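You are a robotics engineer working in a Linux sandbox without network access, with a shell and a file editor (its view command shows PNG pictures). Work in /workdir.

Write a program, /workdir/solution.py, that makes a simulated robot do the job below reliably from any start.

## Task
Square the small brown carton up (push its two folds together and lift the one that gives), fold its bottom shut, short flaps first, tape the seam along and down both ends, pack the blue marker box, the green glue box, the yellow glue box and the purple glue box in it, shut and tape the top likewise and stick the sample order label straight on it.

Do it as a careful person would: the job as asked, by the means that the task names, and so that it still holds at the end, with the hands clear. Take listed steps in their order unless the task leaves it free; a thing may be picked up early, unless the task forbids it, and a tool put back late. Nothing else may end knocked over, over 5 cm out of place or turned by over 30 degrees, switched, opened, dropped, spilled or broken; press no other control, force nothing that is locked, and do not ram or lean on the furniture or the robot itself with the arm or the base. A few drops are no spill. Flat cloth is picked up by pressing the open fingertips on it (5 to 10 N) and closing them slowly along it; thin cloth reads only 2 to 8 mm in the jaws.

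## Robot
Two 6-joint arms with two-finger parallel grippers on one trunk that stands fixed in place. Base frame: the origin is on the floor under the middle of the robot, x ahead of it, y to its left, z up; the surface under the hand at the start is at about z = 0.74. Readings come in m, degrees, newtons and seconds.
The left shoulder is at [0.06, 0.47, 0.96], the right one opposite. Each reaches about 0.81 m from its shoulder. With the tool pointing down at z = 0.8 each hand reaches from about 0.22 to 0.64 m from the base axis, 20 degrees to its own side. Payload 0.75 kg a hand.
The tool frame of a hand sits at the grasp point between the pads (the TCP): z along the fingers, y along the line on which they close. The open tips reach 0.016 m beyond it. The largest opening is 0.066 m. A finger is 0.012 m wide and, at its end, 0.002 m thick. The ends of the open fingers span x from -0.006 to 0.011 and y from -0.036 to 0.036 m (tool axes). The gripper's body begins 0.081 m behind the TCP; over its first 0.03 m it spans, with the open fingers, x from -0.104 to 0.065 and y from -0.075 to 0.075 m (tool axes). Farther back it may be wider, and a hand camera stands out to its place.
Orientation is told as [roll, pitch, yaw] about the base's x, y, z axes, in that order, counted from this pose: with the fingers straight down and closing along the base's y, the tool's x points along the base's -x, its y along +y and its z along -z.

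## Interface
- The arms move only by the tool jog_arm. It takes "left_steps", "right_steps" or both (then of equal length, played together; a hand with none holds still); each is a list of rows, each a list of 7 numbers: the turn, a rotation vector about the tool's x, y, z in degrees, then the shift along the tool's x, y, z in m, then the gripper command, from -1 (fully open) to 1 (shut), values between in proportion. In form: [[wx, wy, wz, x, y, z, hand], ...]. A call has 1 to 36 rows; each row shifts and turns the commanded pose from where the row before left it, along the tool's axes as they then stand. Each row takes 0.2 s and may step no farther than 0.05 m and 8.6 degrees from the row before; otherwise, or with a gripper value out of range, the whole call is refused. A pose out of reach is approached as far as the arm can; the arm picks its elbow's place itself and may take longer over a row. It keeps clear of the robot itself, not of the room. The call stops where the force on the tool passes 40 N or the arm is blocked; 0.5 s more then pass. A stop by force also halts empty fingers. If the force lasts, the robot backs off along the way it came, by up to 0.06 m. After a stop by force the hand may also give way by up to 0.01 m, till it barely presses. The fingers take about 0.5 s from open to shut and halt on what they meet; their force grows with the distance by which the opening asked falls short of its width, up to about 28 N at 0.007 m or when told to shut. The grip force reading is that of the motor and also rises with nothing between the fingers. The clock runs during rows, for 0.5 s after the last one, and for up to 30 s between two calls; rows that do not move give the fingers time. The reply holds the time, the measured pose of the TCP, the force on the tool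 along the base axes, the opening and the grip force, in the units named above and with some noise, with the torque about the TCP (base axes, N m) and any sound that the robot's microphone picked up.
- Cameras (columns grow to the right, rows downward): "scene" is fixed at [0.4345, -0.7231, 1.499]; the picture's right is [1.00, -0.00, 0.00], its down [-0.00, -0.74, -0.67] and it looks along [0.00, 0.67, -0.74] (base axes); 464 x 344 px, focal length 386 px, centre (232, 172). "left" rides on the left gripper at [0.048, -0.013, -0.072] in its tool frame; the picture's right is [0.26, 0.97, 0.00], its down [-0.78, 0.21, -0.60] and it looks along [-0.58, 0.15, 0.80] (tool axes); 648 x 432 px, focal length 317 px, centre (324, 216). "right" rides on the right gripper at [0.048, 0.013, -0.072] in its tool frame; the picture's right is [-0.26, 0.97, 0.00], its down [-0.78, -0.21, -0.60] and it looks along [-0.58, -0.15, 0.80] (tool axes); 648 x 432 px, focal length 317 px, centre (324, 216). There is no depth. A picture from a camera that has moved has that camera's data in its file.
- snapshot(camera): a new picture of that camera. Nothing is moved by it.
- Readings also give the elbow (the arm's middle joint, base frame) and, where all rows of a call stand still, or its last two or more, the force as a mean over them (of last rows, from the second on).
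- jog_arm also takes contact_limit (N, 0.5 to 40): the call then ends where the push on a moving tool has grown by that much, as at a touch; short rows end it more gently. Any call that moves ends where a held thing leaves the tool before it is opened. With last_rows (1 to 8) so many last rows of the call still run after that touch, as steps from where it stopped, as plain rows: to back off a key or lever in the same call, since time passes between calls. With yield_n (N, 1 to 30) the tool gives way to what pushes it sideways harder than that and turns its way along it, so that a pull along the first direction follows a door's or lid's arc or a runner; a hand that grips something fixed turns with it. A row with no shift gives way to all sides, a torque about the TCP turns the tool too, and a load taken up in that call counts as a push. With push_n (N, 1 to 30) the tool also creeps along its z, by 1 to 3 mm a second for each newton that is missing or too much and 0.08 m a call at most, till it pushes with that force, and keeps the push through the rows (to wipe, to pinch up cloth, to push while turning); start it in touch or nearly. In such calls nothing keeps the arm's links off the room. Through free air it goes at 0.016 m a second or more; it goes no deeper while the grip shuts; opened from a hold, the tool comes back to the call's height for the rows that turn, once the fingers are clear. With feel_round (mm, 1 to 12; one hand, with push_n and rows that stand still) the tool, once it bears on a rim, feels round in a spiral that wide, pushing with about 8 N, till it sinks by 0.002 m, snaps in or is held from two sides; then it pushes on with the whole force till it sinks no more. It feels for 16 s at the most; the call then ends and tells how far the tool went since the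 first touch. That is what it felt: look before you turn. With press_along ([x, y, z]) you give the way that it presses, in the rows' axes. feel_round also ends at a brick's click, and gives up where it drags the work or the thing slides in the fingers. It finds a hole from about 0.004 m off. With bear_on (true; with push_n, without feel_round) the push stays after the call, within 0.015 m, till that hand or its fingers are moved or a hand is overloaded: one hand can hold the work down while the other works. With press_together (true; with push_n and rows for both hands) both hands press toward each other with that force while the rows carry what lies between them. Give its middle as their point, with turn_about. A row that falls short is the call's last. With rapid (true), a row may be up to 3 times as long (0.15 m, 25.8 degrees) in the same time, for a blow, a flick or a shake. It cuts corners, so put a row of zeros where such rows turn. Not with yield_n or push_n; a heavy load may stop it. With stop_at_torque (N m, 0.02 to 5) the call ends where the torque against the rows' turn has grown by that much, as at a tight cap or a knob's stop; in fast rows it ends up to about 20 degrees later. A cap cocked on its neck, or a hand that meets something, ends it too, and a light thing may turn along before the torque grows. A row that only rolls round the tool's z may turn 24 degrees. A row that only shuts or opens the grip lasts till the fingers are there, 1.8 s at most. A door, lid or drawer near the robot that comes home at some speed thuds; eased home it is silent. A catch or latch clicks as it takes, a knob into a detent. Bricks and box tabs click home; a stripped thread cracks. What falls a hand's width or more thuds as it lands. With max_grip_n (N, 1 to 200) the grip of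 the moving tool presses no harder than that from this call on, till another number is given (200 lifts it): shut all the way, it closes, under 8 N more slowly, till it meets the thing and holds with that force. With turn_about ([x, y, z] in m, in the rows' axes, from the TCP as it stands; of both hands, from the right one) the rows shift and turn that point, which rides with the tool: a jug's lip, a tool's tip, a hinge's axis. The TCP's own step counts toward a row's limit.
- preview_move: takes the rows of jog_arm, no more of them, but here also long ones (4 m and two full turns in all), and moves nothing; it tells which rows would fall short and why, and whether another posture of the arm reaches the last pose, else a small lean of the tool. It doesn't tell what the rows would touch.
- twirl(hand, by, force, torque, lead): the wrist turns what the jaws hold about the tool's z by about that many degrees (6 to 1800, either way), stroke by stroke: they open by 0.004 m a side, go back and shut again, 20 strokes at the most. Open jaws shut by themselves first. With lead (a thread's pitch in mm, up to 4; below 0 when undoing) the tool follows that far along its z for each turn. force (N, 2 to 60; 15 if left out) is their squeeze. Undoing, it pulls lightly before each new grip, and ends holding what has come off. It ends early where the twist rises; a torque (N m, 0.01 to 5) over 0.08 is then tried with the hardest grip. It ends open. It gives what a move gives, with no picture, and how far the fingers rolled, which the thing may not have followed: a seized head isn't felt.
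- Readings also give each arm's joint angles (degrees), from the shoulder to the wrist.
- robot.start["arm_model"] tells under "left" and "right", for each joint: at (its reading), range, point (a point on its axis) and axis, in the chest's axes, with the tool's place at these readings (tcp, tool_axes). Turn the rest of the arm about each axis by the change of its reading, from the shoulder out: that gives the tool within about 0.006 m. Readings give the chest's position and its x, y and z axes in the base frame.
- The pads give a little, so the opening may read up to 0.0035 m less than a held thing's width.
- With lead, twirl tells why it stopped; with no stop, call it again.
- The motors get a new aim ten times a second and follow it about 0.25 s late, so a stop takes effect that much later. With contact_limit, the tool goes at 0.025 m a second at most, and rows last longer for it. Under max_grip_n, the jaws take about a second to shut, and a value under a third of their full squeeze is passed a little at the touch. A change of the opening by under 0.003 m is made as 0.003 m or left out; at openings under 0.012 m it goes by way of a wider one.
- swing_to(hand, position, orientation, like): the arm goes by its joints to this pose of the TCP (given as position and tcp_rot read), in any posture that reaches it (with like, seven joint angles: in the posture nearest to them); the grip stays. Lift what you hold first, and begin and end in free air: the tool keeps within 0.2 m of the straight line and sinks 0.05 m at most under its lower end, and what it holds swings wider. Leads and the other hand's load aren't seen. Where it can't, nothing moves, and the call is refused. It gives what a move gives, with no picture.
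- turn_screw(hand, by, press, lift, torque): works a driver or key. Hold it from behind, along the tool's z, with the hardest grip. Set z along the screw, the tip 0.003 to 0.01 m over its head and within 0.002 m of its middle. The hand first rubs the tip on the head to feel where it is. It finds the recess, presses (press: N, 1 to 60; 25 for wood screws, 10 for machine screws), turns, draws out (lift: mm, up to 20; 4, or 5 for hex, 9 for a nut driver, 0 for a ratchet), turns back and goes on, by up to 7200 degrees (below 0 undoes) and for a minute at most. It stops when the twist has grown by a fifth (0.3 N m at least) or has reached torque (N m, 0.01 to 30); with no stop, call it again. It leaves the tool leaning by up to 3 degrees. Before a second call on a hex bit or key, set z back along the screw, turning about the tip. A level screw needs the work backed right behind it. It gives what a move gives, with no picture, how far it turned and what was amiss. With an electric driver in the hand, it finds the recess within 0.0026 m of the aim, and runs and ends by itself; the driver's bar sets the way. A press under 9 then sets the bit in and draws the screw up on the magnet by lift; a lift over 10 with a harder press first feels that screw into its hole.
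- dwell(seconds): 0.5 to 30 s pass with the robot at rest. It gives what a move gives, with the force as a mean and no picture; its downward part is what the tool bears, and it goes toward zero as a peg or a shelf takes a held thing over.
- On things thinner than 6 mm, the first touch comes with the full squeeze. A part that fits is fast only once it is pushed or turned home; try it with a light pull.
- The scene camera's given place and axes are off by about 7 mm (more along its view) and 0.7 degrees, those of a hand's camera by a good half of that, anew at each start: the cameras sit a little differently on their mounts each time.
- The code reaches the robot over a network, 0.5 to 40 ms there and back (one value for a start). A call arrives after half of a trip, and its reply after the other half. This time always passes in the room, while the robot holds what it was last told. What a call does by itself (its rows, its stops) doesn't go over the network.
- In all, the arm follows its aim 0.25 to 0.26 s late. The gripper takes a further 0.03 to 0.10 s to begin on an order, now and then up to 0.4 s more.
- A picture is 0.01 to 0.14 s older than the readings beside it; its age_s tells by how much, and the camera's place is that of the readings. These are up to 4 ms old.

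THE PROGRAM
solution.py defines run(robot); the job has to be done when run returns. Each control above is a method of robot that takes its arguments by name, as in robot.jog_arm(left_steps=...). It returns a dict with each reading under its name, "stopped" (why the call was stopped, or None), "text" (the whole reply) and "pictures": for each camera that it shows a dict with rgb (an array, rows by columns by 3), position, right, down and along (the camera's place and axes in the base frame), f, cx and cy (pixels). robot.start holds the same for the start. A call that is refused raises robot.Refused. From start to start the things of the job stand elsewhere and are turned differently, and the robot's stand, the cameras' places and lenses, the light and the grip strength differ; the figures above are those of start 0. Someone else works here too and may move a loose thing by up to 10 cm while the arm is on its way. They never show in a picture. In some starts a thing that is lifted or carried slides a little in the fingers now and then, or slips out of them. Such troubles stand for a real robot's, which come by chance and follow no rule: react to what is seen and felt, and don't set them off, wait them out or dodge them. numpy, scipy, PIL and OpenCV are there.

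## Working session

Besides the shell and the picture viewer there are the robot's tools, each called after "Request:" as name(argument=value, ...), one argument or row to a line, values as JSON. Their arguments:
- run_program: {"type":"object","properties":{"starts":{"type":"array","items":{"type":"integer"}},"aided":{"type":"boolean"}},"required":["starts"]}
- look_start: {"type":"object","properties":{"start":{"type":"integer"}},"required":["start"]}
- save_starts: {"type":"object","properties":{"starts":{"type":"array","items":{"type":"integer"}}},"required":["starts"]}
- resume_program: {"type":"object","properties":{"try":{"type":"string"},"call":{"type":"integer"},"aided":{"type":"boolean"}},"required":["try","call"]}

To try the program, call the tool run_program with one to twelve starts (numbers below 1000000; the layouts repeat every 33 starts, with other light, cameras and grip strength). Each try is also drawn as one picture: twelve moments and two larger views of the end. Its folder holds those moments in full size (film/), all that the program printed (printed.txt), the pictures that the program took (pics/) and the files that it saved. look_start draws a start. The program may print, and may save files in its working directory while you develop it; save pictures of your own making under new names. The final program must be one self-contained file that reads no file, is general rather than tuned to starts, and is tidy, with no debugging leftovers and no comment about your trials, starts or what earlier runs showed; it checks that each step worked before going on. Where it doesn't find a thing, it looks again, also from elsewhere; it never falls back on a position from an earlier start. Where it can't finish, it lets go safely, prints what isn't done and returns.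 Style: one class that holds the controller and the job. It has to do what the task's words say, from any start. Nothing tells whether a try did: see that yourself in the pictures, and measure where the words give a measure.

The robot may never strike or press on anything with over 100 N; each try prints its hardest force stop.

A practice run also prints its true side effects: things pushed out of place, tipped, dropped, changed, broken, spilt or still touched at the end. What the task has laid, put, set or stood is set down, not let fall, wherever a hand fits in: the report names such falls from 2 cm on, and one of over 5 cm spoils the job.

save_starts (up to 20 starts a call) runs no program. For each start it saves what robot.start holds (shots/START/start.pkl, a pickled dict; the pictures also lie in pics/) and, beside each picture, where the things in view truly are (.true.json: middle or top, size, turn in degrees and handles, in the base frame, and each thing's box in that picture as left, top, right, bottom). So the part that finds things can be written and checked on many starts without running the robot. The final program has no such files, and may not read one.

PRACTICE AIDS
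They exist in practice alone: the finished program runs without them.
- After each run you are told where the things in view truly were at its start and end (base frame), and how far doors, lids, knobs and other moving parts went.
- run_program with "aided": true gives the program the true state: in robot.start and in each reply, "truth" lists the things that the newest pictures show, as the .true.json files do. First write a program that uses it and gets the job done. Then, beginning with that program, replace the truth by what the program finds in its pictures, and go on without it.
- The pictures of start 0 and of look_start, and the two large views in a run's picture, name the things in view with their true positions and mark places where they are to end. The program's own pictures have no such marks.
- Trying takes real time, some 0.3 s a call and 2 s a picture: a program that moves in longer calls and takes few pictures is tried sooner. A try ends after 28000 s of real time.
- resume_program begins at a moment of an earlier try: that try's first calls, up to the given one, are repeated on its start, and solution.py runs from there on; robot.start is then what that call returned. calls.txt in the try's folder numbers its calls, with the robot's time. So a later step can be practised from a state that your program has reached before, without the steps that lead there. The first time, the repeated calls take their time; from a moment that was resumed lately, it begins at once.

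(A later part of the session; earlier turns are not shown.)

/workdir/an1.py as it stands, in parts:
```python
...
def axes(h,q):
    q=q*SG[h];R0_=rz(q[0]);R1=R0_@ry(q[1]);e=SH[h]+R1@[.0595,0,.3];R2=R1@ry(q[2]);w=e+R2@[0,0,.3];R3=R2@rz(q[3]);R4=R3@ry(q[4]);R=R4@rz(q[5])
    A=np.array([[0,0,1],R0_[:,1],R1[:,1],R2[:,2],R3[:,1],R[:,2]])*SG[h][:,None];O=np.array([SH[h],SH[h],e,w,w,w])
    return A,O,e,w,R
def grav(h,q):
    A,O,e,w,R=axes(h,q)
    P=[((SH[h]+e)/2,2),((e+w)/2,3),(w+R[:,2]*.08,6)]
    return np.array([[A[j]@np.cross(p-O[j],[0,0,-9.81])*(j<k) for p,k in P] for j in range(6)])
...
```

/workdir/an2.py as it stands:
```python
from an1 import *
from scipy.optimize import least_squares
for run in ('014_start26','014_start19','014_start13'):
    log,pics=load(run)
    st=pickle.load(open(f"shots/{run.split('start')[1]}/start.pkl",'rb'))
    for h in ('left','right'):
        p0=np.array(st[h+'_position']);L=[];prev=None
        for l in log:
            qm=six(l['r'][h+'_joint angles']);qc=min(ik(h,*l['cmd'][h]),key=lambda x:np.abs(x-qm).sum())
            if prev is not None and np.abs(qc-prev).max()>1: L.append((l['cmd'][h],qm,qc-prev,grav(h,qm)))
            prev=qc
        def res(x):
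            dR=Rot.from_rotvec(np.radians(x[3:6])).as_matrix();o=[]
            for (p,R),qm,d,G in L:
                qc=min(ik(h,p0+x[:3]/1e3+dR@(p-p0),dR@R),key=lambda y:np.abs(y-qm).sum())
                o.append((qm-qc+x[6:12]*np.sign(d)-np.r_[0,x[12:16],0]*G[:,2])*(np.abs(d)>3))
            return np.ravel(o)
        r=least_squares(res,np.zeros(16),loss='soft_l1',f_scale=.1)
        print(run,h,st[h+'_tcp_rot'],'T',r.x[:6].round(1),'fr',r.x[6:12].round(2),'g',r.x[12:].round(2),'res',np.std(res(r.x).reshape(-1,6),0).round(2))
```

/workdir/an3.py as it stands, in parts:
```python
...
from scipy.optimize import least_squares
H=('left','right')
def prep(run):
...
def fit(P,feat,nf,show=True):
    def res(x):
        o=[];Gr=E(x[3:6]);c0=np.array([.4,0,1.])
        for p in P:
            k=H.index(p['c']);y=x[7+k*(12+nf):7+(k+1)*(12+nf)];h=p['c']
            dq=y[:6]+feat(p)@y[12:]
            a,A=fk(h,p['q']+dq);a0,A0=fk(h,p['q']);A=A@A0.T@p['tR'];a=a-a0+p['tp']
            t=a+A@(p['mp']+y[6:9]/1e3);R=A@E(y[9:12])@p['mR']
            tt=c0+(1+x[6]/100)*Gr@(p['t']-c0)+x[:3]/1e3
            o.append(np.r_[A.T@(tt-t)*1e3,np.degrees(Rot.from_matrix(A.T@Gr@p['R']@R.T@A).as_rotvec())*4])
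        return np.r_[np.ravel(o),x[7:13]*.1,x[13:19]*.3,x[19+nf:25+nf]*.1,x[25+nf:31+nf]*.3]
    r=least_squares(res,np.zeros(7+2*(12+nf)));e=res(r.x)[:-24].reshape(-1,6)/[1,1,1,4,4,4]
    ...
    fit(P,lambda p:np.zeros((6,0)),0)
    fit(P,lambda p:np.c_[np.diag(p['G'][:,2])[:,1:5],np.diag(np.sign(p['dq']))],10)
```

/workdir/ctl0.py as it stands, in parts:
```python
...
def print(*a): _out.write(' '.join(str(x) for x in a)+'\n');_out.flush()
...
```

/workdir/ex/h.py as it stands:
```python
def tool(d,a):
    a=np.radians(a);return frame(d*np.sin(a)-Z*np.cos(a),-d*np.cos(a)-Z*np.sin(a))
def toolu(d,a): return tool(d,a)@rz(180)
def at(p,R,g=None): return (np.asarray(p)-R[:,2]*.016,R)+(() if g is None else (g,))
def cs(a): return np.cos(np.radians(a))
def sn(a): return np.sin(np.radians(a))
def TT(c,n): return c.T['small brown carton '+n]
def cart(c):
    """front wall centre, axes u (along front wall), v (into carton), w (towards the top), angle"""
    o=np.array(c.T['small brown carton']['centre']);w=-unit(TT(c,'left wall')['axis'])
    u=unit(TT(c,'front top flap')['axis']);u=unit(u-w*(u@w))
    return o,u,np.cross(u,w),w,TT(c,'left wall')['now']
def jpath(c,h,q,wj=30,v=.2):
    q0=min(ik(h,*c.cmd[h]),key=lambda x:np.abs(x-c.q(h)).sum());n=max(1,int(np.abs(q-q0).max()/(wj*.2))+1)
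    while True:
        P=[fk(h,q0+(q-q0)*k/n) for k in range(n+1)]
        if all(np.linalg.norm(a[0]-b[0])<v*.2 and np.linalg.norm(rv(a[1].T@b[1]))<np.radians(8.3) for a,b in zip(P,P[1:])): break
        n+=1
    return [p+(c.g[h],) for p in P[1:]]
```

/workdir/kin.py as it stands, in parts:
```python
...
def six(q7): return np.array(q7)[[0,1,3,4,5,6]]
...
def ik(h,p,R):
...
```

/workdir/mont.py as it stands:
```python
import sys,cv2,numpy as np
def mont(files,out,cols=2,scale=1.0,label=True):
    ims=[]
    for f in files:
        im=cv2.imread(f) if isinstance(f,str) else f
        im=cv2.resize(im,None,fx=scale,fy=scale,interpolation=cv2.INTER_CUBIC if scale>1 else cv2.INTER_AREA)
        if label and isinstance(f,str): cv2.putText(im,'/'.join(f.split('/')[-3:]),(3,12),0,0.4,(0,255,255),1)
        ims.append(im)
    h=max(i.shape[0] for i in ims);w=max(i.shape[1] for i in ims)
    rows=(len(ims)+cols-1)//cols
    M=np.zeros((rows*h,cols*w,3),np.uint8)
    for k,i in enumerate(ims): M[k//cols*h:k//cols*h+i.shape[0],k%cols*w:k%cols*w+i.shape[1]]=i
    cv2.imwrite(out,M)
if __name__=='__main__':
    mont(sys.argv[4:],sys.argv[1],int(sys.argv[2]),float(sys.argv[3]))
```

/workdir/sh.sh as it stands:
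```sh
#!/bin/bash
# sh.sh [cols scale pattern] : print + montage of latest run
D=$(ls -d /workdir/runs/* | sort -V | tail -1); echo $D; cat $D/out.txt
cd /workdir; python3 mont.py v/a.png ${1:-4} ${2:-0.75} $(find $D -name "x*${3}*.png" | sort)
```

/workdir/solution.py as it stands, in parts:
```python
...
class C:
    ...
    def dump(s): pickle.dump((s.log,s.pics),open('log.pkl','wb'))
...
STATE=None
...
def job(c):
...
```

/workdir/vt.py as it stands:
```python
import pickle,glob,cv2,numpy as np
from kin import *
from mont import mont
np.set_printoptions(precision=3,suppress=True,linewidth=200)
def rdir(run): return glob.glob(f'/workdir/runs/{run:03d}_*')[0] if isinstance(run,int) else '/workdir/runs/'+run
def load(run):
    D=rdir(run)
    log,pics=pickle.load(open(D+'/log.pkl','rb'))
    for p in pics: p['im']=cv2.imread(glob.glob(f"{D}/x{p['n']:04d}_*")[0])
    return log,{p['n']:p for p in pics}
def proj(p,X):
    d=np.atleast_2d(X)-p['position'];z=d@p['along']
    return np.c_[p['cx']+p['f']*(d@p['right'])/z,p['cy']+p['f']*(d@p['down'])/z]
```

```bash
cd /workdir
cat > an4.py <<'E'
from an1 import *
from scipy.optimize import least_squares
TT={('26','left'):[-0.3,0.9,6.9,0.8,-0.6,0],('26','right'):[-0.4,-0.2,10.2,1.1,-0.9,0.1],('19','left'):[0.2,0.4,5.4,-0.5,-0.7,0],('19','right'):[0.2,2.1,11.4,1.3,-0.7,0.1],('13','left'):[-1,0.4,5.8,-0.2,-1,0.1],('13','right'):[-1.4,-1.8,11.7,1.3,-0.6,0.1]}
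for (s,h),x in TT.items():
    log,pics=load('014_start'+s);x=np.array(x)
    st=pickle.load(open(f"shots/{s}/start.pkl",'rb'));p0=np.array(st[h+'_position']);dR=Rot.from_rotvec(np.radians(x[3:6])).as_matrix()
    E=[];T=[];G=[];D=[];prev=None
    for l in log:
        p,R=l['cmd'][h];qm=six(l['r'][h+'_joint angles']);qc=min(ik(h,p0+x[:3]/1e3+dR@(p-p0),dR@R),key=lambda y:np.abs(y-qm).sum())
        if prev is not None and np.abs(qc-prev).max()>1:
            A,O,e,w,Rm=axes(h,qm);tp=w+.2*Rm[:,2];F=np.array(l['r'][h+'_ft_force']);M=np.array(l['r'][h+'_wrist_torque'])
            T.append([A[j]@(M+np.cross(tp-O[j],F)) for j in range(6)]);E.append(qm-qc);G.append(grav(h,qm));D.append(qc-prev)
        prev=qc
    T,E,G,D=map(np.array,(T,E,G,D));print(s,h)
    for j in range(6):
        X=np.c_[np.radians(E[:,j]),G[:,j,2]];b=np.linalg.lstsq(X,T[:,j],rcond=None)[0]
        X2=np.c_[np.sign(D[:,j]),G[:,j,2]];m=np.abs(D[:,j])>3;b2=np.linalg.lstsq(X2[m],T[m,j],rcond=None)[0]
        print('   j',j+1,'kp,g',b.round(2),'res %.2f sd %.2f'%(np.std(T[:,j]-X@b),T[:,j].std()),'| fric,g',b2.round(2),'res %.2f'%np.std(T[m,j]-X2[m]@b2))
    if h=='right': break
E
python3 an4.py; cat runs/014_start26/calls.txt | head -5; python3 - <<'E'
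import pickle
st=pickle.load(open("/workdir/shots/26/start.pkl",'rb'))
print(st.keys()); print(st['text']); print(st['arm_model']['right'])
E
```

```text
26 left
   j 1 kp,g [43.3  0. ] res 0.53 sd 0.55 | fric,g [-0.13  0.  ] res 0.55
   j 2 kp,g [27.39 -0.08] res 0.58 sd 0.74 | fric,g [-0.5   0.05] res 0.61
   j 3 kp,g [129.3   -0.17] res 0.74 sd 1.17 | fric,g [-1.04  0.03] res 0.55
   j 4 kp,g [-14.57   0.21] res 0.17 sd 0.18 | fric,g [0.06 0.13] res 0.17
   j 5 kp,g [-2.2   0.72] res 0.85 sd 0.88 | fric,g [-0.01  0.52] res 0.82
   j 6 kp,g [ 7.50e-01 -6.43e+13] res 0.03 sd 0.03 | fric,g [-0.01 -0.  ] res 0.03
26 right
   j 1 kp,g [42.76  0.  ] res 0.51 sd 0.54 | fric,g [-0.24  0.  ] res 0.48
   j 2 kp,g [14.22 -0.02] res 0.53 sd 0.59 | fric,g [-0.21  0.05] res 0.55
   j 3 kp,g [125.2  -0.3] res 0.62 sd 1.24 | fric,g [-1.14 -0.01] res 0.48
   j 4 kp,g [ 0.9  -0.01] res 0.22 sd 0.22 | fric,g [0.05 0.03] res 0.21
   j 5 kp,g [-48.14   0.48] res 0.79 sd 0.84 | fric,g [0.28 0.21] res 0.80
   j 6 kp,g [ 1.550e+00 -1.253e+13] res 0.03 sd 0.03 | fric,g [-0.01 -0.  ] res 0.03
1 0.0 s snapshot
2 3.4 s jog_arm
3 7.5 s jog_arm
4 7.5 s snapshot
5 11.4 s jog_arm
dict_keys(['stopped', 'text', 'time', 'left_position', 'left_tcp_rot', 'left_ft_force', 'left_wrist_torque', 'left_finger_gap', 'left_grasp_force', 'left_joint angles', 'left_elbow', 'right_position', 'right_tcp_rot', 'right_ft_force', 'right_wrist_torque', 'right_finger_gap', 'right_grasp_force', 'right_joint angles', 'right_elbow', 'chest position', 'chest axes', 'pictures', 'arm_model'])
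time: 0.0
left_position: [0.3066, 0.7361, 1.0119]
left_tcp_rot: [-1.6, 1.5, 0.0]
left_ft_force: [-0.5, 0.2, -0.3]
left_wrist_torque: [0.0, 0.02, -0.01]
left_finger_gap: 0.066
left_grasp_force: 0.0
left_joint angles: [-47.2, 2.8, 0.0, 95.9, 0.0, 83.6, -47.2]
left_elbow: [0.11, 0.5241, 1.2571]
right_position: [0.3419, -0.092, 1.0326]
right_tcp_rot: [-0.6, 0.4, 0.0]
right_ft_force: [0.4, 0.1, -0.5]
right_wrist_torque: [-0.04, 0.04, 0.02]
right_finger_gap: 0.066
right_grasp_force: 0.1
right_joint angles: [53.3, 23.6, 0.0, 62.3, 0.1, 94.8, 53.2]
right_elbow: [0.164, -0.3302, 1.2108]
chest position: [-0.0, 0.0, 0.9601]
chest axes: [[1.0, -0.0002, 0.0], [0.0002, 1.0, 0.0], [0.0, 0.0, 1.0]]
{'at': [53.27, 23.64, 0.0, 62.3, 0.05, 94.81, 53.19], 'range': [[-175.0, 175.0], [-104.0, 70.0], [0.0, 0.0], [2.0, 178.0], [-175.0, 175.0], [-105.0, 126.0], [-175.0, 175.0]], 'point': [[0.06, -0.47, -0.0481], [0.06, -0.47, 0.0], [0.06, -0.47, 0.0], [0.1646, -0.3299, 0.2509], [0.2839, -0.17, 0.2651], [0.3435, -0.09, 0.2722], [0.3426, -0.0911, 0.1675]], 'axis': [[0.0, 0.0, 1.0], [-0.8015, 0.598, 0.0], [0.0, 0.0, 0.0], [-0.8015, 0.598, 0.0], [0.5965, 0.7995, 0.0709], [-0.8015, 0.5979, 0.0009], [-0.0085, -0.0099, -0.9999]], 'slides': [False, False, False, False, False, False, False], 'tcp': [0.3419, -0.092, 0.0725], 'tool_axes': [[-1.0, -0.0007, 0.0078], [-0.0008, 1.0, -0.0099], [-0.0077, -0.0099, -0.9999]]}
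```

```bash
cd /workdir; mkdir -p src; cat > src/00_head.py <<'E'
"""Square up a carton, tape its bottom, pack four boxes, tape its top and label it."""
import cv2
import numpy as np
import scipy.sparse as sparse
from scipy.optimize import least_squares
from scipy.spatial.transform import Rotation

X, Y, Z = np.eye(3)
HANDS = LEFT, RIGHT = 'left', 'right'
SIDE = {LEFT: 1., RIGHT: -1.}
TABLE = .74

# The arms. Angles are in degrees, lengths in metres.
SHOULDER = {h: np.array([.06, .47 * SIDE[h], .96]) for h in HANDS}
JOINT_SIGN = {LEFT: np.array([-1., 1, 1, -1, 1, -1]), RIGHT: np.ones(6)}
JOINT_MIN = np.array([-175., -104, 2, -175, -105, -175])
JOINT_MAX = np.array([175., 70, 178, 175, 126, 175])
UPPER_ARM, FOREARM, HAND_LENGTH = np.array([.0595, 0, .3]), .3, .2
TOOL_DOWN = np.diag([-1., 1, -1])
FRICTION = np.array([.19, .98, .40, .16, .20, .20])
SAG = np.array([0, .27, .10, .45, .30, 0])
OPEN, TIP = .066, .016
E
cat > src/05_math.py <<'E'


class Trouble(Exception):
    """A step did not work."""


def sin(a):
    return np.sin(np.radians(a))


def cos(a):
    return np.cos(np.radians(a))


def atan(y, x):
    return np.degrees(np.arctan2(y, x))


def wrap(a, period=360.):
    return (a + period / 2) % period - period / 2


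def norm(v):
    return np.linalg.norm(v, axis=-1)


def unit(v):
    v = np.asarray(v, float)
    return v / norm(v)[..., None]


def rx(a):
    c, s = cos(a), sin(a)
    return np.array([[1, 0, 0], [0, c, -s], [0, s, c]])


def ry(a):
    c, s = cos(a), sin(a)
    return np.array([[c, 0, s], [0, 1, 0], [-s, 0, c]])


def rz(a):
    c, s = cos(a), sin(a)
    return np.array([[c, -s, 0], [s, c, 0], [0, 0, 1]])


def rot(vector):
    return Rotation.from_rotvec(vector, degrees=True).as_matrix()


def rotvec(R):
    return Rotation.from_matrix(R).as_rotvec(degrees=True)


def frame(z, x):
    """The axes whose z is given and whose x is as near as can be to the given one."""
    z = unit(z)
    x = unit(np.asarray(x, float) - z * np.dot(x, z))
    return np.column_stack([x, np.cross(z, x), z])


def pose(p=(0, 0, 0), R=np.eye(3)):
    T = np.eye(4)
    T[:3, :3], T[:3, 3] = R, p
    return T


def inverse(T):
    return pose(-T[:3, :3].T @ T[:3, 3], T[:3, :3].T)


def carry(T, points):
    return np.asarray(points, float) @ T[:3, :3].T + T[:3, 3]


def shifted(T, step):
    return pose(T[:3, 3] + step, T[:3, :3])


def turned(T, vector, about):
    R = rot(vector)
    return pose(about - R @ about, R) @ T


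def blend(A, B, t):
    return pose(A[:3, 3] + t * (B[:3, 3] - A[:3, 3]), A[:3, :3] @ rot(t * rotvec(A[:3, :3].T @ B[:3, :3])))


def apart(A, B):
    return norm(A[:3, 3] - B[:3, 3]), norm(rotvec(A[:3, :3].T @ B[:3, :3]))


def chain(hand, q):
    """The tool's pose, the joints' axes and a point on each of them."""
    q = q * JOINT_SIGN[hand]
    waist = rz(q[0])
    upper = waist @ ry(q[1])
    fore = upper @ ry(q[2])
    rolled = fore @ rz(q[3])
    tool = rolled @ ry(q[4]) @ rz(q[5])
    shoulder = SHOULDER[hand]
    elbow = shoulder + upper @ UPPER_ARM
    wrist = elbow + fore[:, 2] * FOREARM
    axes = np.array([Z, waist[:, 1], waist[:, 1], fore[:, 2], rolled[:, 1], tool[:, 2]]) * JOINT_SIGN[hand][:, None]
    return pose(wrist + tool[:, 2] * HAND_LENGTH, tool), axes, np.array([shoulder] * 2 + [elbow] + [wrist] * 3)


def forward(hand, q):
    return chain(hand, q)[0]


def postures(hand, T, margin=0.):
    """All joint angles, with the elbow up, that put the tool at T."""
    wrist = T[:3, 3] - T[:3, 2] * HAND_LENGTH - SHOULDER[hand]
    upper, offset = norm(UPPER_ARM), atan(UPPER_ARM[0], UPPER_ARM[2])
    c = (wrist @ wrist - upper ** 2 - FOREARM ** 2) / (2 * upper * FOREARM)
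    if abs(c) > cos(2 * margin):
        return []
    bend = np.degrees(np.arccos(c))
    q1, q3 = atan(wrist[1], wrist[0]), bend + offset
    q2 = atan(norm(wrist[:2]), wrist[2]) - atan(FOREARM * sin(bend), upper + FOREARM * c) - offset
    M = (rz(q1) @ ry(q2 + q3)).T @ T[:3, :3]
    q5 = np.degrees(np.arccos(np.clip(M[2, 2], -1, 1)))
    both = [np.array([q1, q2, q3, atan(s * M[1, 2], s * M[0, 2]), s * q5, atan(s * M[2, 1], -s * M[2, 0])])
            * JOINT_SIGN[hand] for s in (1, -1)]
    return [q for q in both if np.all(q >= JOINT_MIN + margin) and np.all(q <= JOINT_MAX - margin)]


def nearest_posture(hand, T, q, margin=0.):
    return min(postures(hand, T, margin), key=lambda p: np.abs(p - q).sum(), default=None)
E
cat > src/10_motion.py <<'E'


class Packer:
    """The controller and the job."""

    def __init__(self, robot):
        self.robot = robot
        self.reply = robot.start
        self.zero = {h: np.zeros(6) for h in HANDS}
        self.aim = {h: self.read(h) for h in HANDS}
        self.goal = {h: self.joints(h) for h in HANDS}
        self.lead = {h: np.zeros(6) for h in HANDS}
        self.trim = {h: np.zeros(6) for h in HANDS}
        self.gap = {h: OPEN for h in HANDS}
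        self.load = {h: (0., np.zeros(3)) for h in HANDS}

    # ---- Readings and motion

    def call(self, name, **arguments):
        reply = getattr(self.robot, name)(**arguments)
        if 'left_position' in reply:
            self.reply = reply
        return reply

    def read(self, hand):
        R = Rotation.from_euler('xyz', self.reply[hand + '_tcp_rot'], degrees=True).as_matrix() @ TOOL_DOWN
        return pose(self.reply[hand + '_position'], R)

    def joints(self, hand):
        return np.delete(self.reply[hand + '_joint angles'], 2) + self.zero[hand]

    def tool(self, hand):
        """Where the tool truly is."""
        q = self.joints(hand)
        return forward(hand, q) @ inverse(forward(hand, q - self.zero[hand])) @ self.read(hand)

    def target(self, hand):
        return forward(hand, self.goal[hand])

    def force(self, hand):
        return np.array(self.reply[hand + '_ft_force'])

    def opening(self, hand):
        return self.reply[hand + '_finger_gap']

    def command(self, hand):
        """The pose to ask for so that the arm gets to its goal despite friction, sag and its zero errors."""
        T, axes, origins = chain(hand, self.goal[hand])
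        mass, centre = self.load[hand]
        arms = origins[3] + .08 * T[:3, 2] - origins, carry(T, centre) - origins
        own, held = (np.sum(axes * np.cross(arm, -9.81 * Z), axis=1) for arm in arms)
        q = self.goal[hand] - self.zero[hand] + FRICTION * self.lead[hand] + self.trim[hand]
        return forward(hand, np.clip(q - SAG * own - GIVE * mass * held, JOINT_MIN + .1, JOINT_MAX - .1))

    def play(self, paths, hold=1, **options):
        """Follow lists of joint angles, one for each row. Returns why the robot stopped, or None."""
        count = max(len(p) for p in paths.values()) + hold
        for first in range(0, count, 36):
            steps = {}
            for hand, path in paths.items():
                rows = steps[hand + '_steps'] = []
                for k in range(first, min(first + 36, count)):
                    q = path[min(k, len(path) - 1)]
                    step, self.goal[hand] = q - self.goal[hand], q
                    self.lead[hand] = np.clip(self.lead[hand] + step / .06, -1, 1)
                    self.trim[hand] = self.trim[hand] * np.exp(-np.abs(step).max() / 15)
                    aim = self.command(hand)
                    far, turn = apart(self.aim[hand], aim)
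                    aim = blend(self.aim[hand], aim, 1 / max(1, far / .0495, turn / 8.5))
                    row, self.aim[hand] = inverse(self.aim[hand]) @ aim, aim
                    rows.append([*rotvec(row[:3, :3]).tolist(), *row[:3, 3].tolist(), 1 - 2 * self.gap[hand] / OPEN])
            stopped = self.call('jog_arm', **steps, **options)['stopped']
            if stopped:
                for hand in paths:
                    self.adopt(hand)
                return stopped
        return None

    def adopt(self, hand):
        self.aim[hand], self.goal[hand] = self.read(hand), self.joints(hand)
        self.lead[hand], self.trim[hand] = np.zeros(6), np.zeros(6)

    def move(self, ways, speed=.12, turn=30., **options):
        """Take the tools along straight lines through their poses, in step with each other."""
        ways = {h: [self.target(h)] + (way if isinstance(way, list) else [way]) for h, way in ways.items()}
        paths = {h: [self.goal[h]] for h in ways}
        for leg in range(1, max(len(way) for way in ways.values())):
            ends = {h: (way[min(leg - 1, len(way) - 1)], way[min(leg, len(way) - 1)]) for h, way in ways.items()}
            seconds = max(max(far / speed, angle / turn) for far, angle in (apart(*e) for e in ends.values()))
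            rows = max(1, int(np.ceil(seconds / .2 - 1e-6)))
            for hand, path in paths.items():
                for k in range(1, rows + 1):
                    q = nearest_posture(hand, blend(*ends[hand], k / rows), path[-1])
                    if q is None or np.abs(q - path[-1]).max() > 40:
                        raise Trouble(f'the {hand} arm cannot follow its way')
                    path.append(q)
        return self.play({h: path[1:] for h, path in paths.items()}, **options)

    def sweep(self, ways, **options):
        """Take the arms through lists of joint angles."""
        paths = {}
        for hand, way in ways.items():
            paths[hand], start = [], self.goal[hand]
            for end in way:
                marks = [forward(hand, q) for q in np.linspace(start, end, 9)]
                far, angle = np.max([apart(a, b) for a, b in zip(marks, marks[1:])], axis=0) * 8
                rows = int(max(far / .04, angle / 7.5, np.abs(end - start).max() / 9)) + 1
                paths[hand] += list(np.linspace(start, end, rows + 1)[1:])
                start = end
        return self.play(paths, **options)

    def settle(self, hands, tolerance=.0015, tries=2):
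        """In free air, take out what is left between the goal and the arm."""
        for _ in range(tries):
            off = [h for h in hands if apart(self.tool(h), self.target(h))[0] > tolerance]
            for hand in off:
                error = self.goal[hand] - self.joints(hand)
                wrong = np.abs(error) > .07
                behind = np.sign(error) == np.sign(self.lead[hand])
                self.trim[hand] = self.trim[hand] + wrong * error * np.where(behind, 1, .5)
                self.lead[hand] = np.where(wrong, np.sign(error), self.lead[hand])
            if off:
                self.play({h: [self.goal[h]] for h in off})

    def anchor(self, hand):
        """In free air, make the robot's commanded pose known again."""
        aim = self.command(hand)
        angles = Rotation.from_matrix(aim[:3, :3] @ TOOL_DOWN).as_euler('xyz', degrees=True)
        like = np.insert(self.goal[hand] - self.zero[hand], 2, 0)
        self.call('swing_to', hand=hand, position=aim[:3, 3].tolist(), orientation=angles.tolist(), like=like.tolist())
        self.aim[hand] = aim

    def grip(self, gaps, rows=4, **options):
        self.gap.update(gaps)
        return self.play({h: [self.goal[h]] for h in gaps}, hold=rows, **options)
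E
cat >> src/00_head.py <<'E'
GIVE = np.array([0, .20, .25, 1., 1., 1.])
E
cat > dev.py <<'E'


import pickle
np.set_printoptions(precision=3,suppress=True,linewidth=200)
_out=open('out.txt','w')
def print(*a): _out.write(' '.join(str(x) for x in a)+'\n');_out.flush()
def I(v): return '('+','.join(str(int(round(x))) for x in v)+')'
def tool(d,a): return frame(d*sin(a)-Z*cos(a),-d*cos(a)-Z*sin(a))
def tips(p,R): return pose(np.asarray(p)-R[:,2]*TIP,R)
class Dev(Packer):
    def __init__(s,robot,state=None):
        s.n=0;s.log=[];s.pics=[];s.T={};s.tag=''
        Packer.__init__(s,robot)
        if state: s.__dict__.update(state)
        for t in robot.start.get('truth',[]): s.T[t['name']]=t
    def call(s,name,**a):
        r=Packer.call(s,name,**a);s.n+=1
        for t in r.get('truth',[]): s.T[t['name']]=t
        rd={k:v for k,v in s.reply.items() if k not in('pictures','text')}
        s.log.append(dict(n=s.n,kind=name,aim=dict(s.aim),goal=dict(s.goal),lead=dict(s.lead),trim=dict(s.trim),r=rd))
        if name=='snapshot':
            c=a['camera'];p=r['pictures'][c]
            cv2.imwrite(f'x{s.n:04d}_{c}_{s.tag}.png',p['rgb'][:,:,::-1])
            s.pics.append(dict(n=s.n,c=c,tag=s.tag,cam={k:v for k,v in p.items() if k!='rgb'},r=rd,truth=r.get('truth'),zero=dict(s.zero),mount=dict(getattr(s,'mount',{}))))
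        if r.get('stopped'): print('STOP',s.n,r['stopped'][:200])
        extra=[l[:200] for l in r.get('text','').split('\n') if not l.startswith(('left_','right_','time','chest','truth','stopped')) and l.strip() and name!='snapshot']
        if extra and not r.get('stopped'): print(s.n,extra)
        return r
    def snap(s,*cams,tag=''):
        s.tag=tag
        for c in cams: s.call('snapshot',camera=c)
        s.tag=''
    def cstr(s):
        o=''
        for t in sorted(s.reply.get('truth',[]),key=lambda t:t['name']):
            n=t['name']
            if n=='small brown carton': o=f"B{I(np.array(t['centre'])*1e3)} y{t['yaw']:.0f} t{t['tilt']} "+o
            elif 'now' in t and (abs(t['now'])>1.5) and 'back wall' not in n and 'right wall' not in n: o+=''.join(w[0] for w in n.split()[3:] if w!='flap').upper()+f"{t['now']:.0f} "
        return o
    def tell(s,tag='',hands=HANDS):
        o=f'[{s.n}] {tag} '
        for h in hands: o+=f"{h[0].upper()}{I(s.tool(h)[:3,3]*1e3)} e{I((s.tool(h)-s.target(h))[:3,3]*1e3)} F{I(s.force(h))} g{s.opening(h)*1e3:.0f}| "
        print(o+s.cstr())
    def part(s,n): return s.T['small brown carton '+n]
    def mark(s,name):
        st={k:v for k,v in s.__dict__.items() if k not in('robot','reply','log','pics')}
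        pickle.dump(st,open(f'state_{name}.pkl','wb'));print('MARK',name,s.n)
    def goto(s,ways,**o):
        return s.sweep({h:[nearest_posture(h,T,s.goal[h]) for T in (w if isinstance(w,list) else [w])] for h,w in ways.items()},**o)
def run(robot):
    c=Dev(robot,STATE)
    try: job(c)
    except Exception:
        import traceback;print(traceback.format_exc()[-900:])
    finally: pickle.dump((c.log,c.pics),open('log.pkl','wb'))
E
cat > mk.py <<'E'
import sys,pickle,base64,glob
src=''.join(open(f).read() for f in sorted(glob.glob('/workdir/src/[0-8]*.py')))
if sys.argv[1]=='final':
    open('/workdir/solution.py','w').write(src+open('/workdir/src/99_run.py').read());sys.exit()
if sys.argv[1]=='lib':
    open('/workdir/lib.py','w').write(src);sys.exit()
st='STATE=None\n'
if len(sys.argv)>2:
    f=glob.glob(sys.argv[2])[0]
    st='import base64\nSTATE=pickle.loads(base64.b64decode(%r))\n'%base64.b64encode(open(f,'rb').read())
    print('resume',f,'at call',pickle.load(open(f,'rb'))['n'])
open('/workdir/solution.py','w').write(src+open('/workdir/dev.py').read()+st+open('/workdir/ex/h.py').read()+open(sys.argv[1]).read())
E
python3 - <<'E'
import re
s=open('an3.py').read()
s=s.replace("x[7:13]*.1,x[13:19]*.3,x[19+nf:25+nf]*.1,x[25+nf:31+nf]*.3]","x[7:13]*.1,x[13:19]*PW,x[19+nf:25+nf]*.1,x[25+nf:31+nf]*PW]").replace("H=('left','right')","H=('left','right');PW=np.array([.15,.15,.15,1.5,1.5,1.5])")
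s=s.replace("    fit(P,lambda p:np.c_[np.diag(p['G'][:,2])[:,1:5],np.diag(np.sign(p['dq']))],10)\n","")
open('an3.py','w').write(s)
E
python3 an3.py | grep -v raw
```

```text
014_start26
 gauge [-0.1 -2.  -3.8 -0.2 -0.3 -1.  -1. ] res [0.54 0.7  0.63 0.1  0.08 0.06]
   off [ 1.2   0.65 -0.64 -4.02  0.79  0.34] mount [-4.1  7.3  8.4  0.1  0.   0. ] feat []
   off [ 0.92  0.75 -0.53 -2.2  -0.06  2.63] mount [ 4.3  6.  -1.2  0.1  0.3 -0. ] feat []
014_start19
 gauge [-0.4 -1.2  2.8 -0.4  1.  -0.2  1. ] res [0.68 0.75 0.64 0.15 0.13 0.11]
   off [-1.29 -0.39  0.43  4.3   0.79 -0.45] mount [-2.3  2.1  1.5  0.2  0.1 -0. ] feat []
   off [-0.99 -0.46  0.57  3.06  0.6  -0.17] mount [ 4.3  2.2 -0.3  0.   0.  -0. ] feat []
014_start13
 gauge [ 3.8 -9.3  3.3  0.4 -2.2 -0.5 -1.2] res [0.43 0.55 0.45 0.12 0.09 0.07]
   off [ 2.36  0.27 -0.73 -5.26 -2.73  2.14] mount [-2.   0.4  0.3 -0.1 -0.4  0. ] feat []
   off [-0.9  -0.46 -0.03  0.74 -0.3  -3.09] mount [ 0.7 -0.   3.7 -0.1  0.5  0. ] feat []
```

```bash
cd /workdir; cat > ex/h.py <<'E'
def boot26(c):
    c.zero={LEFT:np.array([1.2,.65,-.64,-4.02,.79,.34]),RIGHT:np.array([.92,.75,-.53,-2.2,-.06,2.63])}
    for h in HANDS: c.goal[h]=c.joints(h);c.anchor(h)
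def cart(c):
    """front wall centre, axes u (along front wall), v (into carton), w (towards the top), angle"""
    o=np.array(c.T['small brown carton']['centre']);w=-unit(c.part('left wall')['axis'])
    u=unit(c.part('front top flap')['axis']);u=unit(u-w*(u@w))
    return o,u,np.cross(u,w),w,c.part('left wall')['now']
E
cat > ex/a3.py <<'E'
def job(c):
    boot26(c);c.snap('scene');o,u,v,w,th=cart(c);o[2]=.74
    RL=tool(u,12);RR=tool(-u,8)
    c.move({LEFT:tips(o-.142*u+.10*Z,RL),RIGHT:tips(o+.312*u+.12*Z,RR)},speed=.2);c.tell('above')
    c.move({LEFT:tips(o-.142*u+.015*Z,RL),RIGHT:tips(o+.312*u+.015*Z,RR)},speed=.08);c.tell('low')
    c.settle(HANDS);c.tell('settled')
    for z in (.008,.004,.001,-.002):
        c.move({LEFT:tips(o-.142*u+z*Z,RL),RIGHT:tips(o+.312*u+z*Z,RR)},speed=.03);c.tell(f'z {z}')
    c.mark('down');z=.001
    for d in (.008,.016,.022,.028,.034,.04,.046):
        c.move({LEFT:tips(o-(.142-d)*u+z*Z,RL),RIGHT:tips(o+(.312-d)*u+z*Z,RR)},speed=.03);c.tell(f'push {d}')
        if c.part('left wall')['now']>4: break
    c.snap('scene',LEFT,RIGHT)
    l0=o-(.142-.02)*u;p0=o+(.312-.026)*u
    for a in range(20,91,10):
        t=min(a*.8,45)
        c.move({RIGHT:tips(p0+.17*(cos(a)-1)*u+max(0,.17*sin(a)-.02)*Z,RR),LEFT:tips(l0+Z*(.001+.006*sin(t)),tool(u,t))},speed=.06);c.tell(f'arc {a}')
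        if a in (50,80): c.snap('scene')
    c.snap(LEFT,RIGHT)
    c.move({RIGHT:shifted(c.target(RIGHT),.12*u)},speed=.06);c.move({LEFT:shifted(c.target(LEFT),-.03*u+.06*Z)});c.tell('off')
    c.call('dwell',seconds=5);c.tell('later')
    c.snap('scene');c.mark('open')
E
python3 mk.py ex/a3.py
```

```text
(no output)
```

Request:
run_program(
  starts=[26],
  aided=true,
)

```text
start 26: the program ran to its end; ended at 41 s after 37 calls; force stops 1, the hardest at 40 N; side effects: none; picture: runs/015_start26/film.png
truly, at the start (base frame, m): small brown carton middle [0.478, -0.049, 0.742], turned -84.0 degrees; blue marker box middle [0.68, 0.209, 0.76], turned -24.0 degrees; small brown carton inside top [0.433, -0.054, 0.828], turned -84.0 degrees; green glue box middle [0.718, 0.331, 0.761], turned 36.0 degrees; yellow glue box middle [0.544, 0.165, 0.754], turned -94.0 degrees; purple glue box middle [0.562, 0.355, 0.754], turned -4.0 degrees; sample order label middle [0.636, -0.388, 0.815], turned -79.0 degrees; small brown carton left bottom flap middle [0.385, -0.024, 0.749], turned to 0.0 degrees (shut 90.0, open 0.0); small brown carton front bottom flap middle [0.385, -0.059, 0.742], turned to 0.0 degrees (shut 90.0, open 0.0); small brown carton back bottom flap middle [0.402, -0.228, 0.752], turned to 0.0 degrees (shut 90.0, open 0.0); small brown carton left wall middle [0.474, -0.015, 0.749], turned to 2.0 degrees (shut 90.0, open 0.0); small brown carton back wall middle [0.496, -0.218, 0.752], turned to 178.0 degrees (shut 90.0, open 0.0); small brown carton left top flap middle [0.564, -0.005, 0.749], turned to 0.0 degrees (shut 90.0, open 0.0); small brown carton front top flap middle [0.571, -0.04, 0.742], turned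 to 0.0 degrees (shut 90.0, open 0.0); small brown carton back top flap middle [0.589, -0.209, 0.752], turned to 0.0 degrees (shut 90.0, open 0.0)
truly, at the end (base frame, m): small brown carton middle [0.483, -0.053, 0.742], turned -84.0 degrees; blue marker box middle [0.68, 0.209, 0.76], turned -24.0 degrees; small brown carton inside top [0.438, -0.057, 0.829], turned -84.0 degrees; green glue box middle [0.718, 0.331, 0.761], turned 36.0 degrees; yellow glue box middle [0.544, 0.165, 0.754], turned -94.0 degrees; purple glue box middle [0.562, 0.355, 0.754], turned -4.0 degrees; sample order label middle [0.636, -0.388, 0.815], turned -79.0 degrees; small brown carton left wall middle [0.479, -0.018, 0.749], turned to 2.0 degrees (shut 90.0, open 0.0); small brown carton left bottom flap middle [0.389, -0.027, 0.749], turned to 0.0 degrees (shut 90.0, open 0.0); small brown carton left top flap middle [0.568, -0.009, 0.749], turned to 0.1 degrees (shut 90.0, open 0.0); small brown carton back wall middle [0.5, -0.222, 0.752], turned to 178.0 degrees (shut 90.0, open 0.0); small brown carton back bottom flap middle [0.407, -0.232, 0.752], turned to 0.1 degrees (shut 90.0, open 0.0); small brown carton back top flap middle [0.594, -0.212, 0.752], turned to 0.1 degrees (shut 90.0, open 0.0); small brown carton front bottom flap middle [0.389, -0.063, 0.742], turned to 0.3 degrees (shut 90.0, open 0.0); small brown carton front top flap middle [0.576, -0.043, 0.742], turned to -0.0 degrees (shut 90.0, open 0.0); label feeder middle [0.662, -0.383, 0.777], turned -79.0 degrees
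truly, parts that move: small brown carton left bottom flap turns from 90 (shut) to 0 (open) degrees: 0 at the start, 0 to 0 on the way, 0 at the end; small brown carton front bottom flap turns from 90 (shut) to 0 (open) degrees: 0 at the start, 0 to 0.3 on the way, 0.3 at the end; small brown carton back bottom flap turns from 90 (shut) to 0 (open) degrees: 0 at the start, 0 to 0.1 on the way, 0.1 at the end; small brown carton left wall turns from 90 (shut) to 0 (open) degrees: 2 at the start, 2 to 2 on the way, 2 at the end; small brown carton back wall turns from 90 (shut) to 0 (open) degrees: 178 at the start, 178 to 178 on the way, 178 at the end; small brown carton left top flap turns from 90 (shut) to 0 (open) degrees: 0 at the start, 0 to 0.1 on the way, 0.1 at the end; small brown carton front top flap turns from 90 (shut) to 0 (open) degrees: 0 at the start, 0 to 0 on the way, -0 at the end; small brown carton back top flap turns from 90 (shut) to 0 (open) degrees: 0 at the start, 0 to 0.1 on the way, 0.1 at the end
```

```bash
cd /workdir; ./sh.sh 4 0.6
```

```text
/workdir/runs/015_start26
4 ["left joints allow a turn about the tool's z of: [120.0, -220.0]", "right joints allow a turn about the tool's z of: [260.0, -80.0]"]
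[4] above L(462,96,857) e(-2,0,1) F(-5,5,-1) g66| R(509,-363,876) e(-1,-1,1) F(-5,0,0) g66| B(478,-49,742) y-84 t0 LW2 
5 ["left joints allow a turn about the tool's z of: [120.0, -220.0]", "right joints allow a turn about the tool's z of: [270.0, -80.0]"]
[5] low L(462,95,770) e(-2,-1,0) F(0,0,2) g66| R(507,-363,769) e(-3,-2,-2) F(-3,0,1) g66| B(478,-49,742) y-84 t0 LW2 
6 ["left joints allow a turn about the tool's z of: [120.0, -220.0]", "right joints allow a turn about the tool's z of: [270.0, -80.0]"]
7 ["right joints allow a turn about the tool's z of: [270.0, -80.0]"]
[7] settled L(464,96,771) e(0,0,0) F(-5,4,1) g66| R(509,-362,771) e(-1,0,0) F(3,1,-3) g66| B(478,-49,742) y-84 t0 LW2 
8 ["left joints allow a turn about the tool's z of: [120.0, -220.0]", "right joints allow a turn about the tool's z of: [270.0, -80.0]"]
[8] z 0.008 L(465,94,764) e(1,-1,0) F(0,0,2) g66| R(511,-362,766) e(1,-1,2) F(0,0,2) g66| B(478,-49,742) y-84 t0 LW2 
9 ["left joints allow a turn about the tool's z of: [120.0, -220.0]", "right joints allow a turn about the tool's z of: [270.0, -80.0]"]
[9] z 0.004 L(465,95,762) e(2,0,2) F(-1,1,2) g66| R(510,-363,762) e(1,-1,2) F(2,0,2) g66| B(478,-49,742) y-84 t0 LW2 
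10 ["left joints allow a turn about the tool's z of: [120.0, -220.0]", "right joints allow a turn about the tool's z of: [270.0, -80.0]"]
[10] z 0.001 L(464,96,757) e(1,0,0) F(-5,3,2) g66| R(509,-363,759) e(0,-1,2) F(0,0,2) g66| B(478,-49,742) y-84 t0 LW2 
11 ["left joints allow a turn about the tool's z of: [120.0, -220.0]", "right joints allow a turn about the tool's z of: [270.0, -80.0]"]
[11] z -0.002 L(465,96,756) e(1,0,3) F(-6,5,5) g66| R(509,-363,755) e(0,-1,2) F(0,0,2) g66| B(478,-49,742) y-84 t0 LW2 
MARK down 11
12 ["left joints allow a turn about the tool's z of: [120.0, -220.0]", "right joints allow a turn about the tool's z of: [270.0, -80.0]"]
[12] push 0.008 L(465,88,758) e(1,0,1) F(-6,4,2) g66| R(509,-353,758) e(1,0,1) F(-1,-1,-4) g66| B(478,-49,742) y-84 t0 LW2 
13 ["left joints allow a turn about the tool's z of: [120.0, -220.0]", "right joints allow a turn about the tool's z of: [270.0, -80.0]"]
[13] push 0.016 L(465,80,758) e(0,1,1) F(-6,5,1) g66| R(508,-347,759) e(0,-1,2) F(-4,-1,1) g66| B(478,-49,742) y-84 t0 LW2 
14 ["left joints allow a turn about the tool's z of: [120.0, -220.0]", "right joints allow a turn about the tool's z of: [260.0, -80.0]"]
[14] push 0.022 L(468,77,757) e(2,3,0) F(-5,6,4) g66| R(508,-344,759) e(1,-5,2) F(-4,-5,3) g66| B(479,-51,742) y-84 t0 LW2 
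15 ["left joints allow a turn about the tool's z of: [120.0, -220.0]", "right joints allow a turn about the tool's z of: [260.0, -80.0]"]
[15] push 0.028 L(470,76,757) e(4,8,0) F(-9,13,6) g66| R(509,-345,759) e(2,-11,2) F(-5,-9,4) g66| B(481,-52,742) y-85 t0 LW2 
16 ["left joints allow a turn about the tool's z of: [120.0, -220.0]", "right joints allow a turn about the tool's z of: [260.0, -80.0]"]
[16] push 0.034 L(472,75,757) e(6,13,0) F(-14,21,11) g66| R(509,-345,759) e(3,-17,2) F(-10,-14,6) g66| B(482,-52,742) y-85 t0 LW2 
17 ["left joints allow a turn about the tool's z of: [120.0, -220.0]", "right joints allow a turn about the tool's z of: [260.0, -80.0]"]
[17] push 0.04 L(474,76,757) e(7,20,0) F(-19,31,15) g66| R(510,-344,759) e(4,-23,2) F(-10,-17,6) g66| B(484,-51,742) y-85 t0 LW2 
STOP 18 stopped in row 2 (left hand): the force on the tool passed its limit at 40 N (the readings are from after the stop); the commanded pose is now the measured one
[18] push 0.046 L(476,77,757) e(0,0,0) F(3,-2,7) g66| R(510,-344,759) e(0,0,0) F(3,1,-1) g66| B(485,-51,742) y-85 t0 LW2 
22 ["left joints allow a turn about the tool's z of: [120.0, -230.0]", "right joints allow a turn about the tool's z of: [260.0, -80.0]", 'stops so far: 1, the hardest at 40 N']
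[22] arc 20 L(468,74,766) e(3,-3,8) F(6,-5,-2) g66| R(510,-325,801) e(4,1,7) F(-1,0,-3) g66| B(483,-53,742) y-84 t0 LW2 
23 ["left joints allow a turn about the tool's z of: [110.0, -240.0]", "right joints allow a turn about the tool's z of: [260.0, -80.0]", 'stops so far: 1, the hardest at 40 N']
[23] arc 30 L(467,76,766) e(2,-3,8) F(6,-4,-4) g66| R(508,-312,828) e(3,1,7) F(0,0,-3) g66| B(483,-53,742) y-84 t0 LW2 
24 ["left joints allow a turn about the tool's z of: [90.0, -260.0]", "right joints allow a turn about the tool's z of: [260.0, -90.0]", 'stops so far: 1, the hardest at 40 N']
[24] arc 40 L(466,78,766) e(1,-3,8) F(6,-4,-4) g66| R(505,-296,853) e(2,0,8) F(0,0,-3) g66| B(483,-53,742) y-84 t0 LW2 
25 ["left joints allow a turn about the tool's z of: [70.0, -280.0]", "right joints allow a turn about the tool's z of: [250.0, -90.0]", 'stops so far: 1, the hardest at 40 N']
[25] arc 50 L(467,79,766) e(2,-4,9) F(1,-2,0) g66| R(502,-275,873) e(1,0,7) F(0,0,-3) g66| B(483,-53,742) y-84 t0 LW2 
27 ["left joints allow a turn about the tool's z of: [60.0, -290.0]", "right joints allow a turn about the tool's z of: [250.0, -90.0]", 'stops so far: 1, the hardest at 40 N']
[27] arc 60 L(467,79,770) e(3,-4,13) F(1,-1,1) g66| R(499,-250,892) e(1,1,9) F(-2,0,-2) g66| B(483,-53,742) y-84 t0 LW2 
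28 ["left joints allow a turn about the tool's z of: [60.0, -290.0]", "right joints allow a turn about the tool's z of: [250.0, -100.0]", 'stops so far: 1, the hardest at 40 N']
[28] arc 70 L(467,80,769) e(3,-4,13) F(0,0,2) g66| R(496,-224,906) e(1,0,10) F(-6,-3,-1) g66| B(483,-53,742) y-84 t0 LW2 
29 ["left joints allow a turn about the tool's z of: [60.0, -290.0]", "right joints allow a turn about the tool's z of: [240.0, -100.0]", 'stops so far: 1, the hardest at 40 N']
[29] arc 80 L(467,80,769) e(3,-4,13) F(0,0,1) g66| R(493,-195,914) e(0,1,10) F(-6,-4,-1) g66| B(483,-53,742) y-84 t0 LW2 
31 ["left joints allow a turn about the tool's z of: [60.0, -290.0]", "right joints allow a turn about the tool's z of: [240.0, -100.0]", 'stops so far: 1, the hardest at 40 N']
[31] arc 90 L(467,80,769) e(3,-4,12) F(-1,0,1) g66| R(491,-167,916) e(2,0,10) F(-7,-3,-1) g66| B(483,-53,742) y-84 t0 LW2 
34 ["right joints allow a turn about the tool's z of: [250.0, -90.0]", 'stops so far: 1, the hardest at 40 N']
35 ["left joints allow a turn about the tool's z of: [60.0, -280.0]", 'stops so far: 1, the hardest at 40 N']
[35] off L(462,111,826) e(1,-3,10) F(4,-3,-4) g66| R(501,-286,914) e(0,0,8) F(6,2,0) g66| B(483,-53,742) y-84 t0 LW2 
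36 ['stops so far: 1, the hardest at 40 N']
[36] later L(462,111,827) e(1,-2,11) F(2,-2,-3) g66| R(501,-286,914) e(-1,0,8) F(5,2,-1) g66| B(483,-53,742) y-84 t0 LW2 
MARK open 37
```

View /workdir/v/a.png

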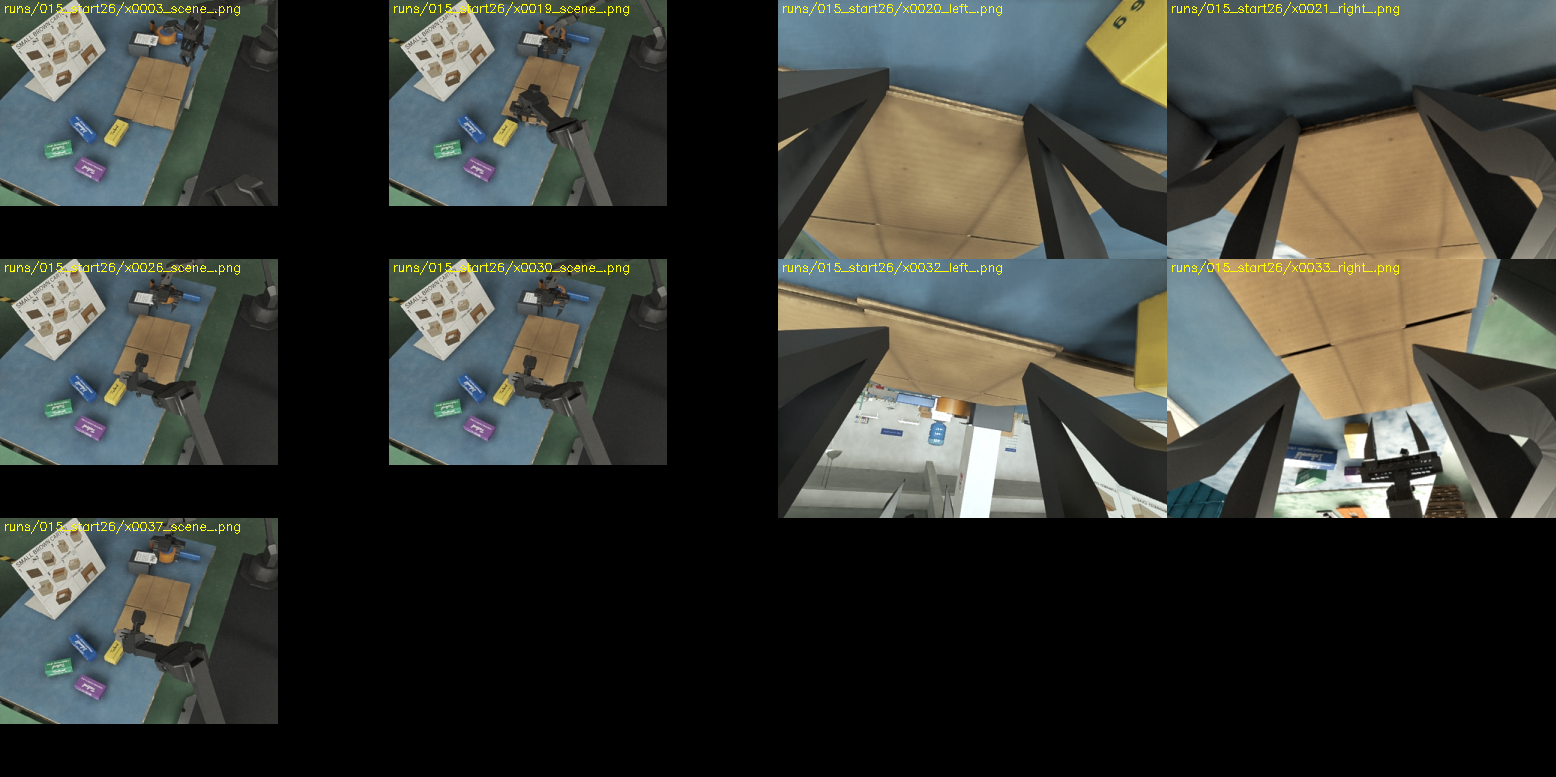

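```bash
cd /workdir; python3 - <<'E'
s=open('src/10_motion.py').read()
s=s.replace("""        self.aim[hand], self.goal[hand] = self.read(hand), self.joints(hand)
        self.lead[hand], self.trim[hand] = np.zeros(6), np.zeros(6)
""","""        self.goal[hand], self.lead[hand], self.trim[hand] = self.joints(hand), np.zeros(6), np.zeros(6)
        self.aim[hand] = self.command(hand)
""")
open('src/10_motion.py','w').write(s)
s=open('dev.py').read()
s=s.replace("if not l.startswith(('left_','right_','time','chest','truth','stopped'))","if not l.startswith(('left_','right_','time','chest','truth','stopped','left joints','right joints','stops so far'))")
open('dev.py','w').write(s)
E
cat > ex/a4.py <<'E'
def job(c):
    c.snap('scene');o,u,v,w,th=cart(c);o[2]=.74
    RL=tool(u,12);RR=tool(-u,8);z=.002
    for d in (.016,.031):
        c.move({LEFT:tips(o-(.142-d)*u+z*Z,RL),RIGHT:tips(o+(.312-d)*u+z*Z,RR)},speed=.03);c.tell(f'push {d}')
    l0=o-(.142-.031)*u;p0=o+(.312-.031)*u
    for a in (3,6,10,15,20,30,40,50,60,70,80):
        t=min(max(a*.8,12),45);ease=.006*min(1,a/20)
        c.move({RIGHT:tips(p0+(.17*(cos(a)-1)+ease)*u+max(0,.17*sin(a)-.01*sin(a))*Z,RR),LEFT:tips(l0-ease*u+Z*(.001+.006*sin(t)),tool(u,t))},speed=.05);c.tell(f'arc {a}')
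        if a in (20,50,80): c.snap('scene')
    c.snap(LEFT,RIGHT);c.mark('up')
    c.move({RIGHT:shifted(c.target(RIGHT),.12*u)},speed=.06);c.move({LEFT:shifted(c.target(LEFT),-.03*u+.06*Z)});c.tell('off')
    c.call('dwell',seconds=5);c.tell('later')
    c.snap('scene');c.mark('open')
E
python3 mk.py ex/a4.py 'runs/015*/state_down.pkl'
```

```text
resume runs/015_start26/state_down.pkl at call 11
```

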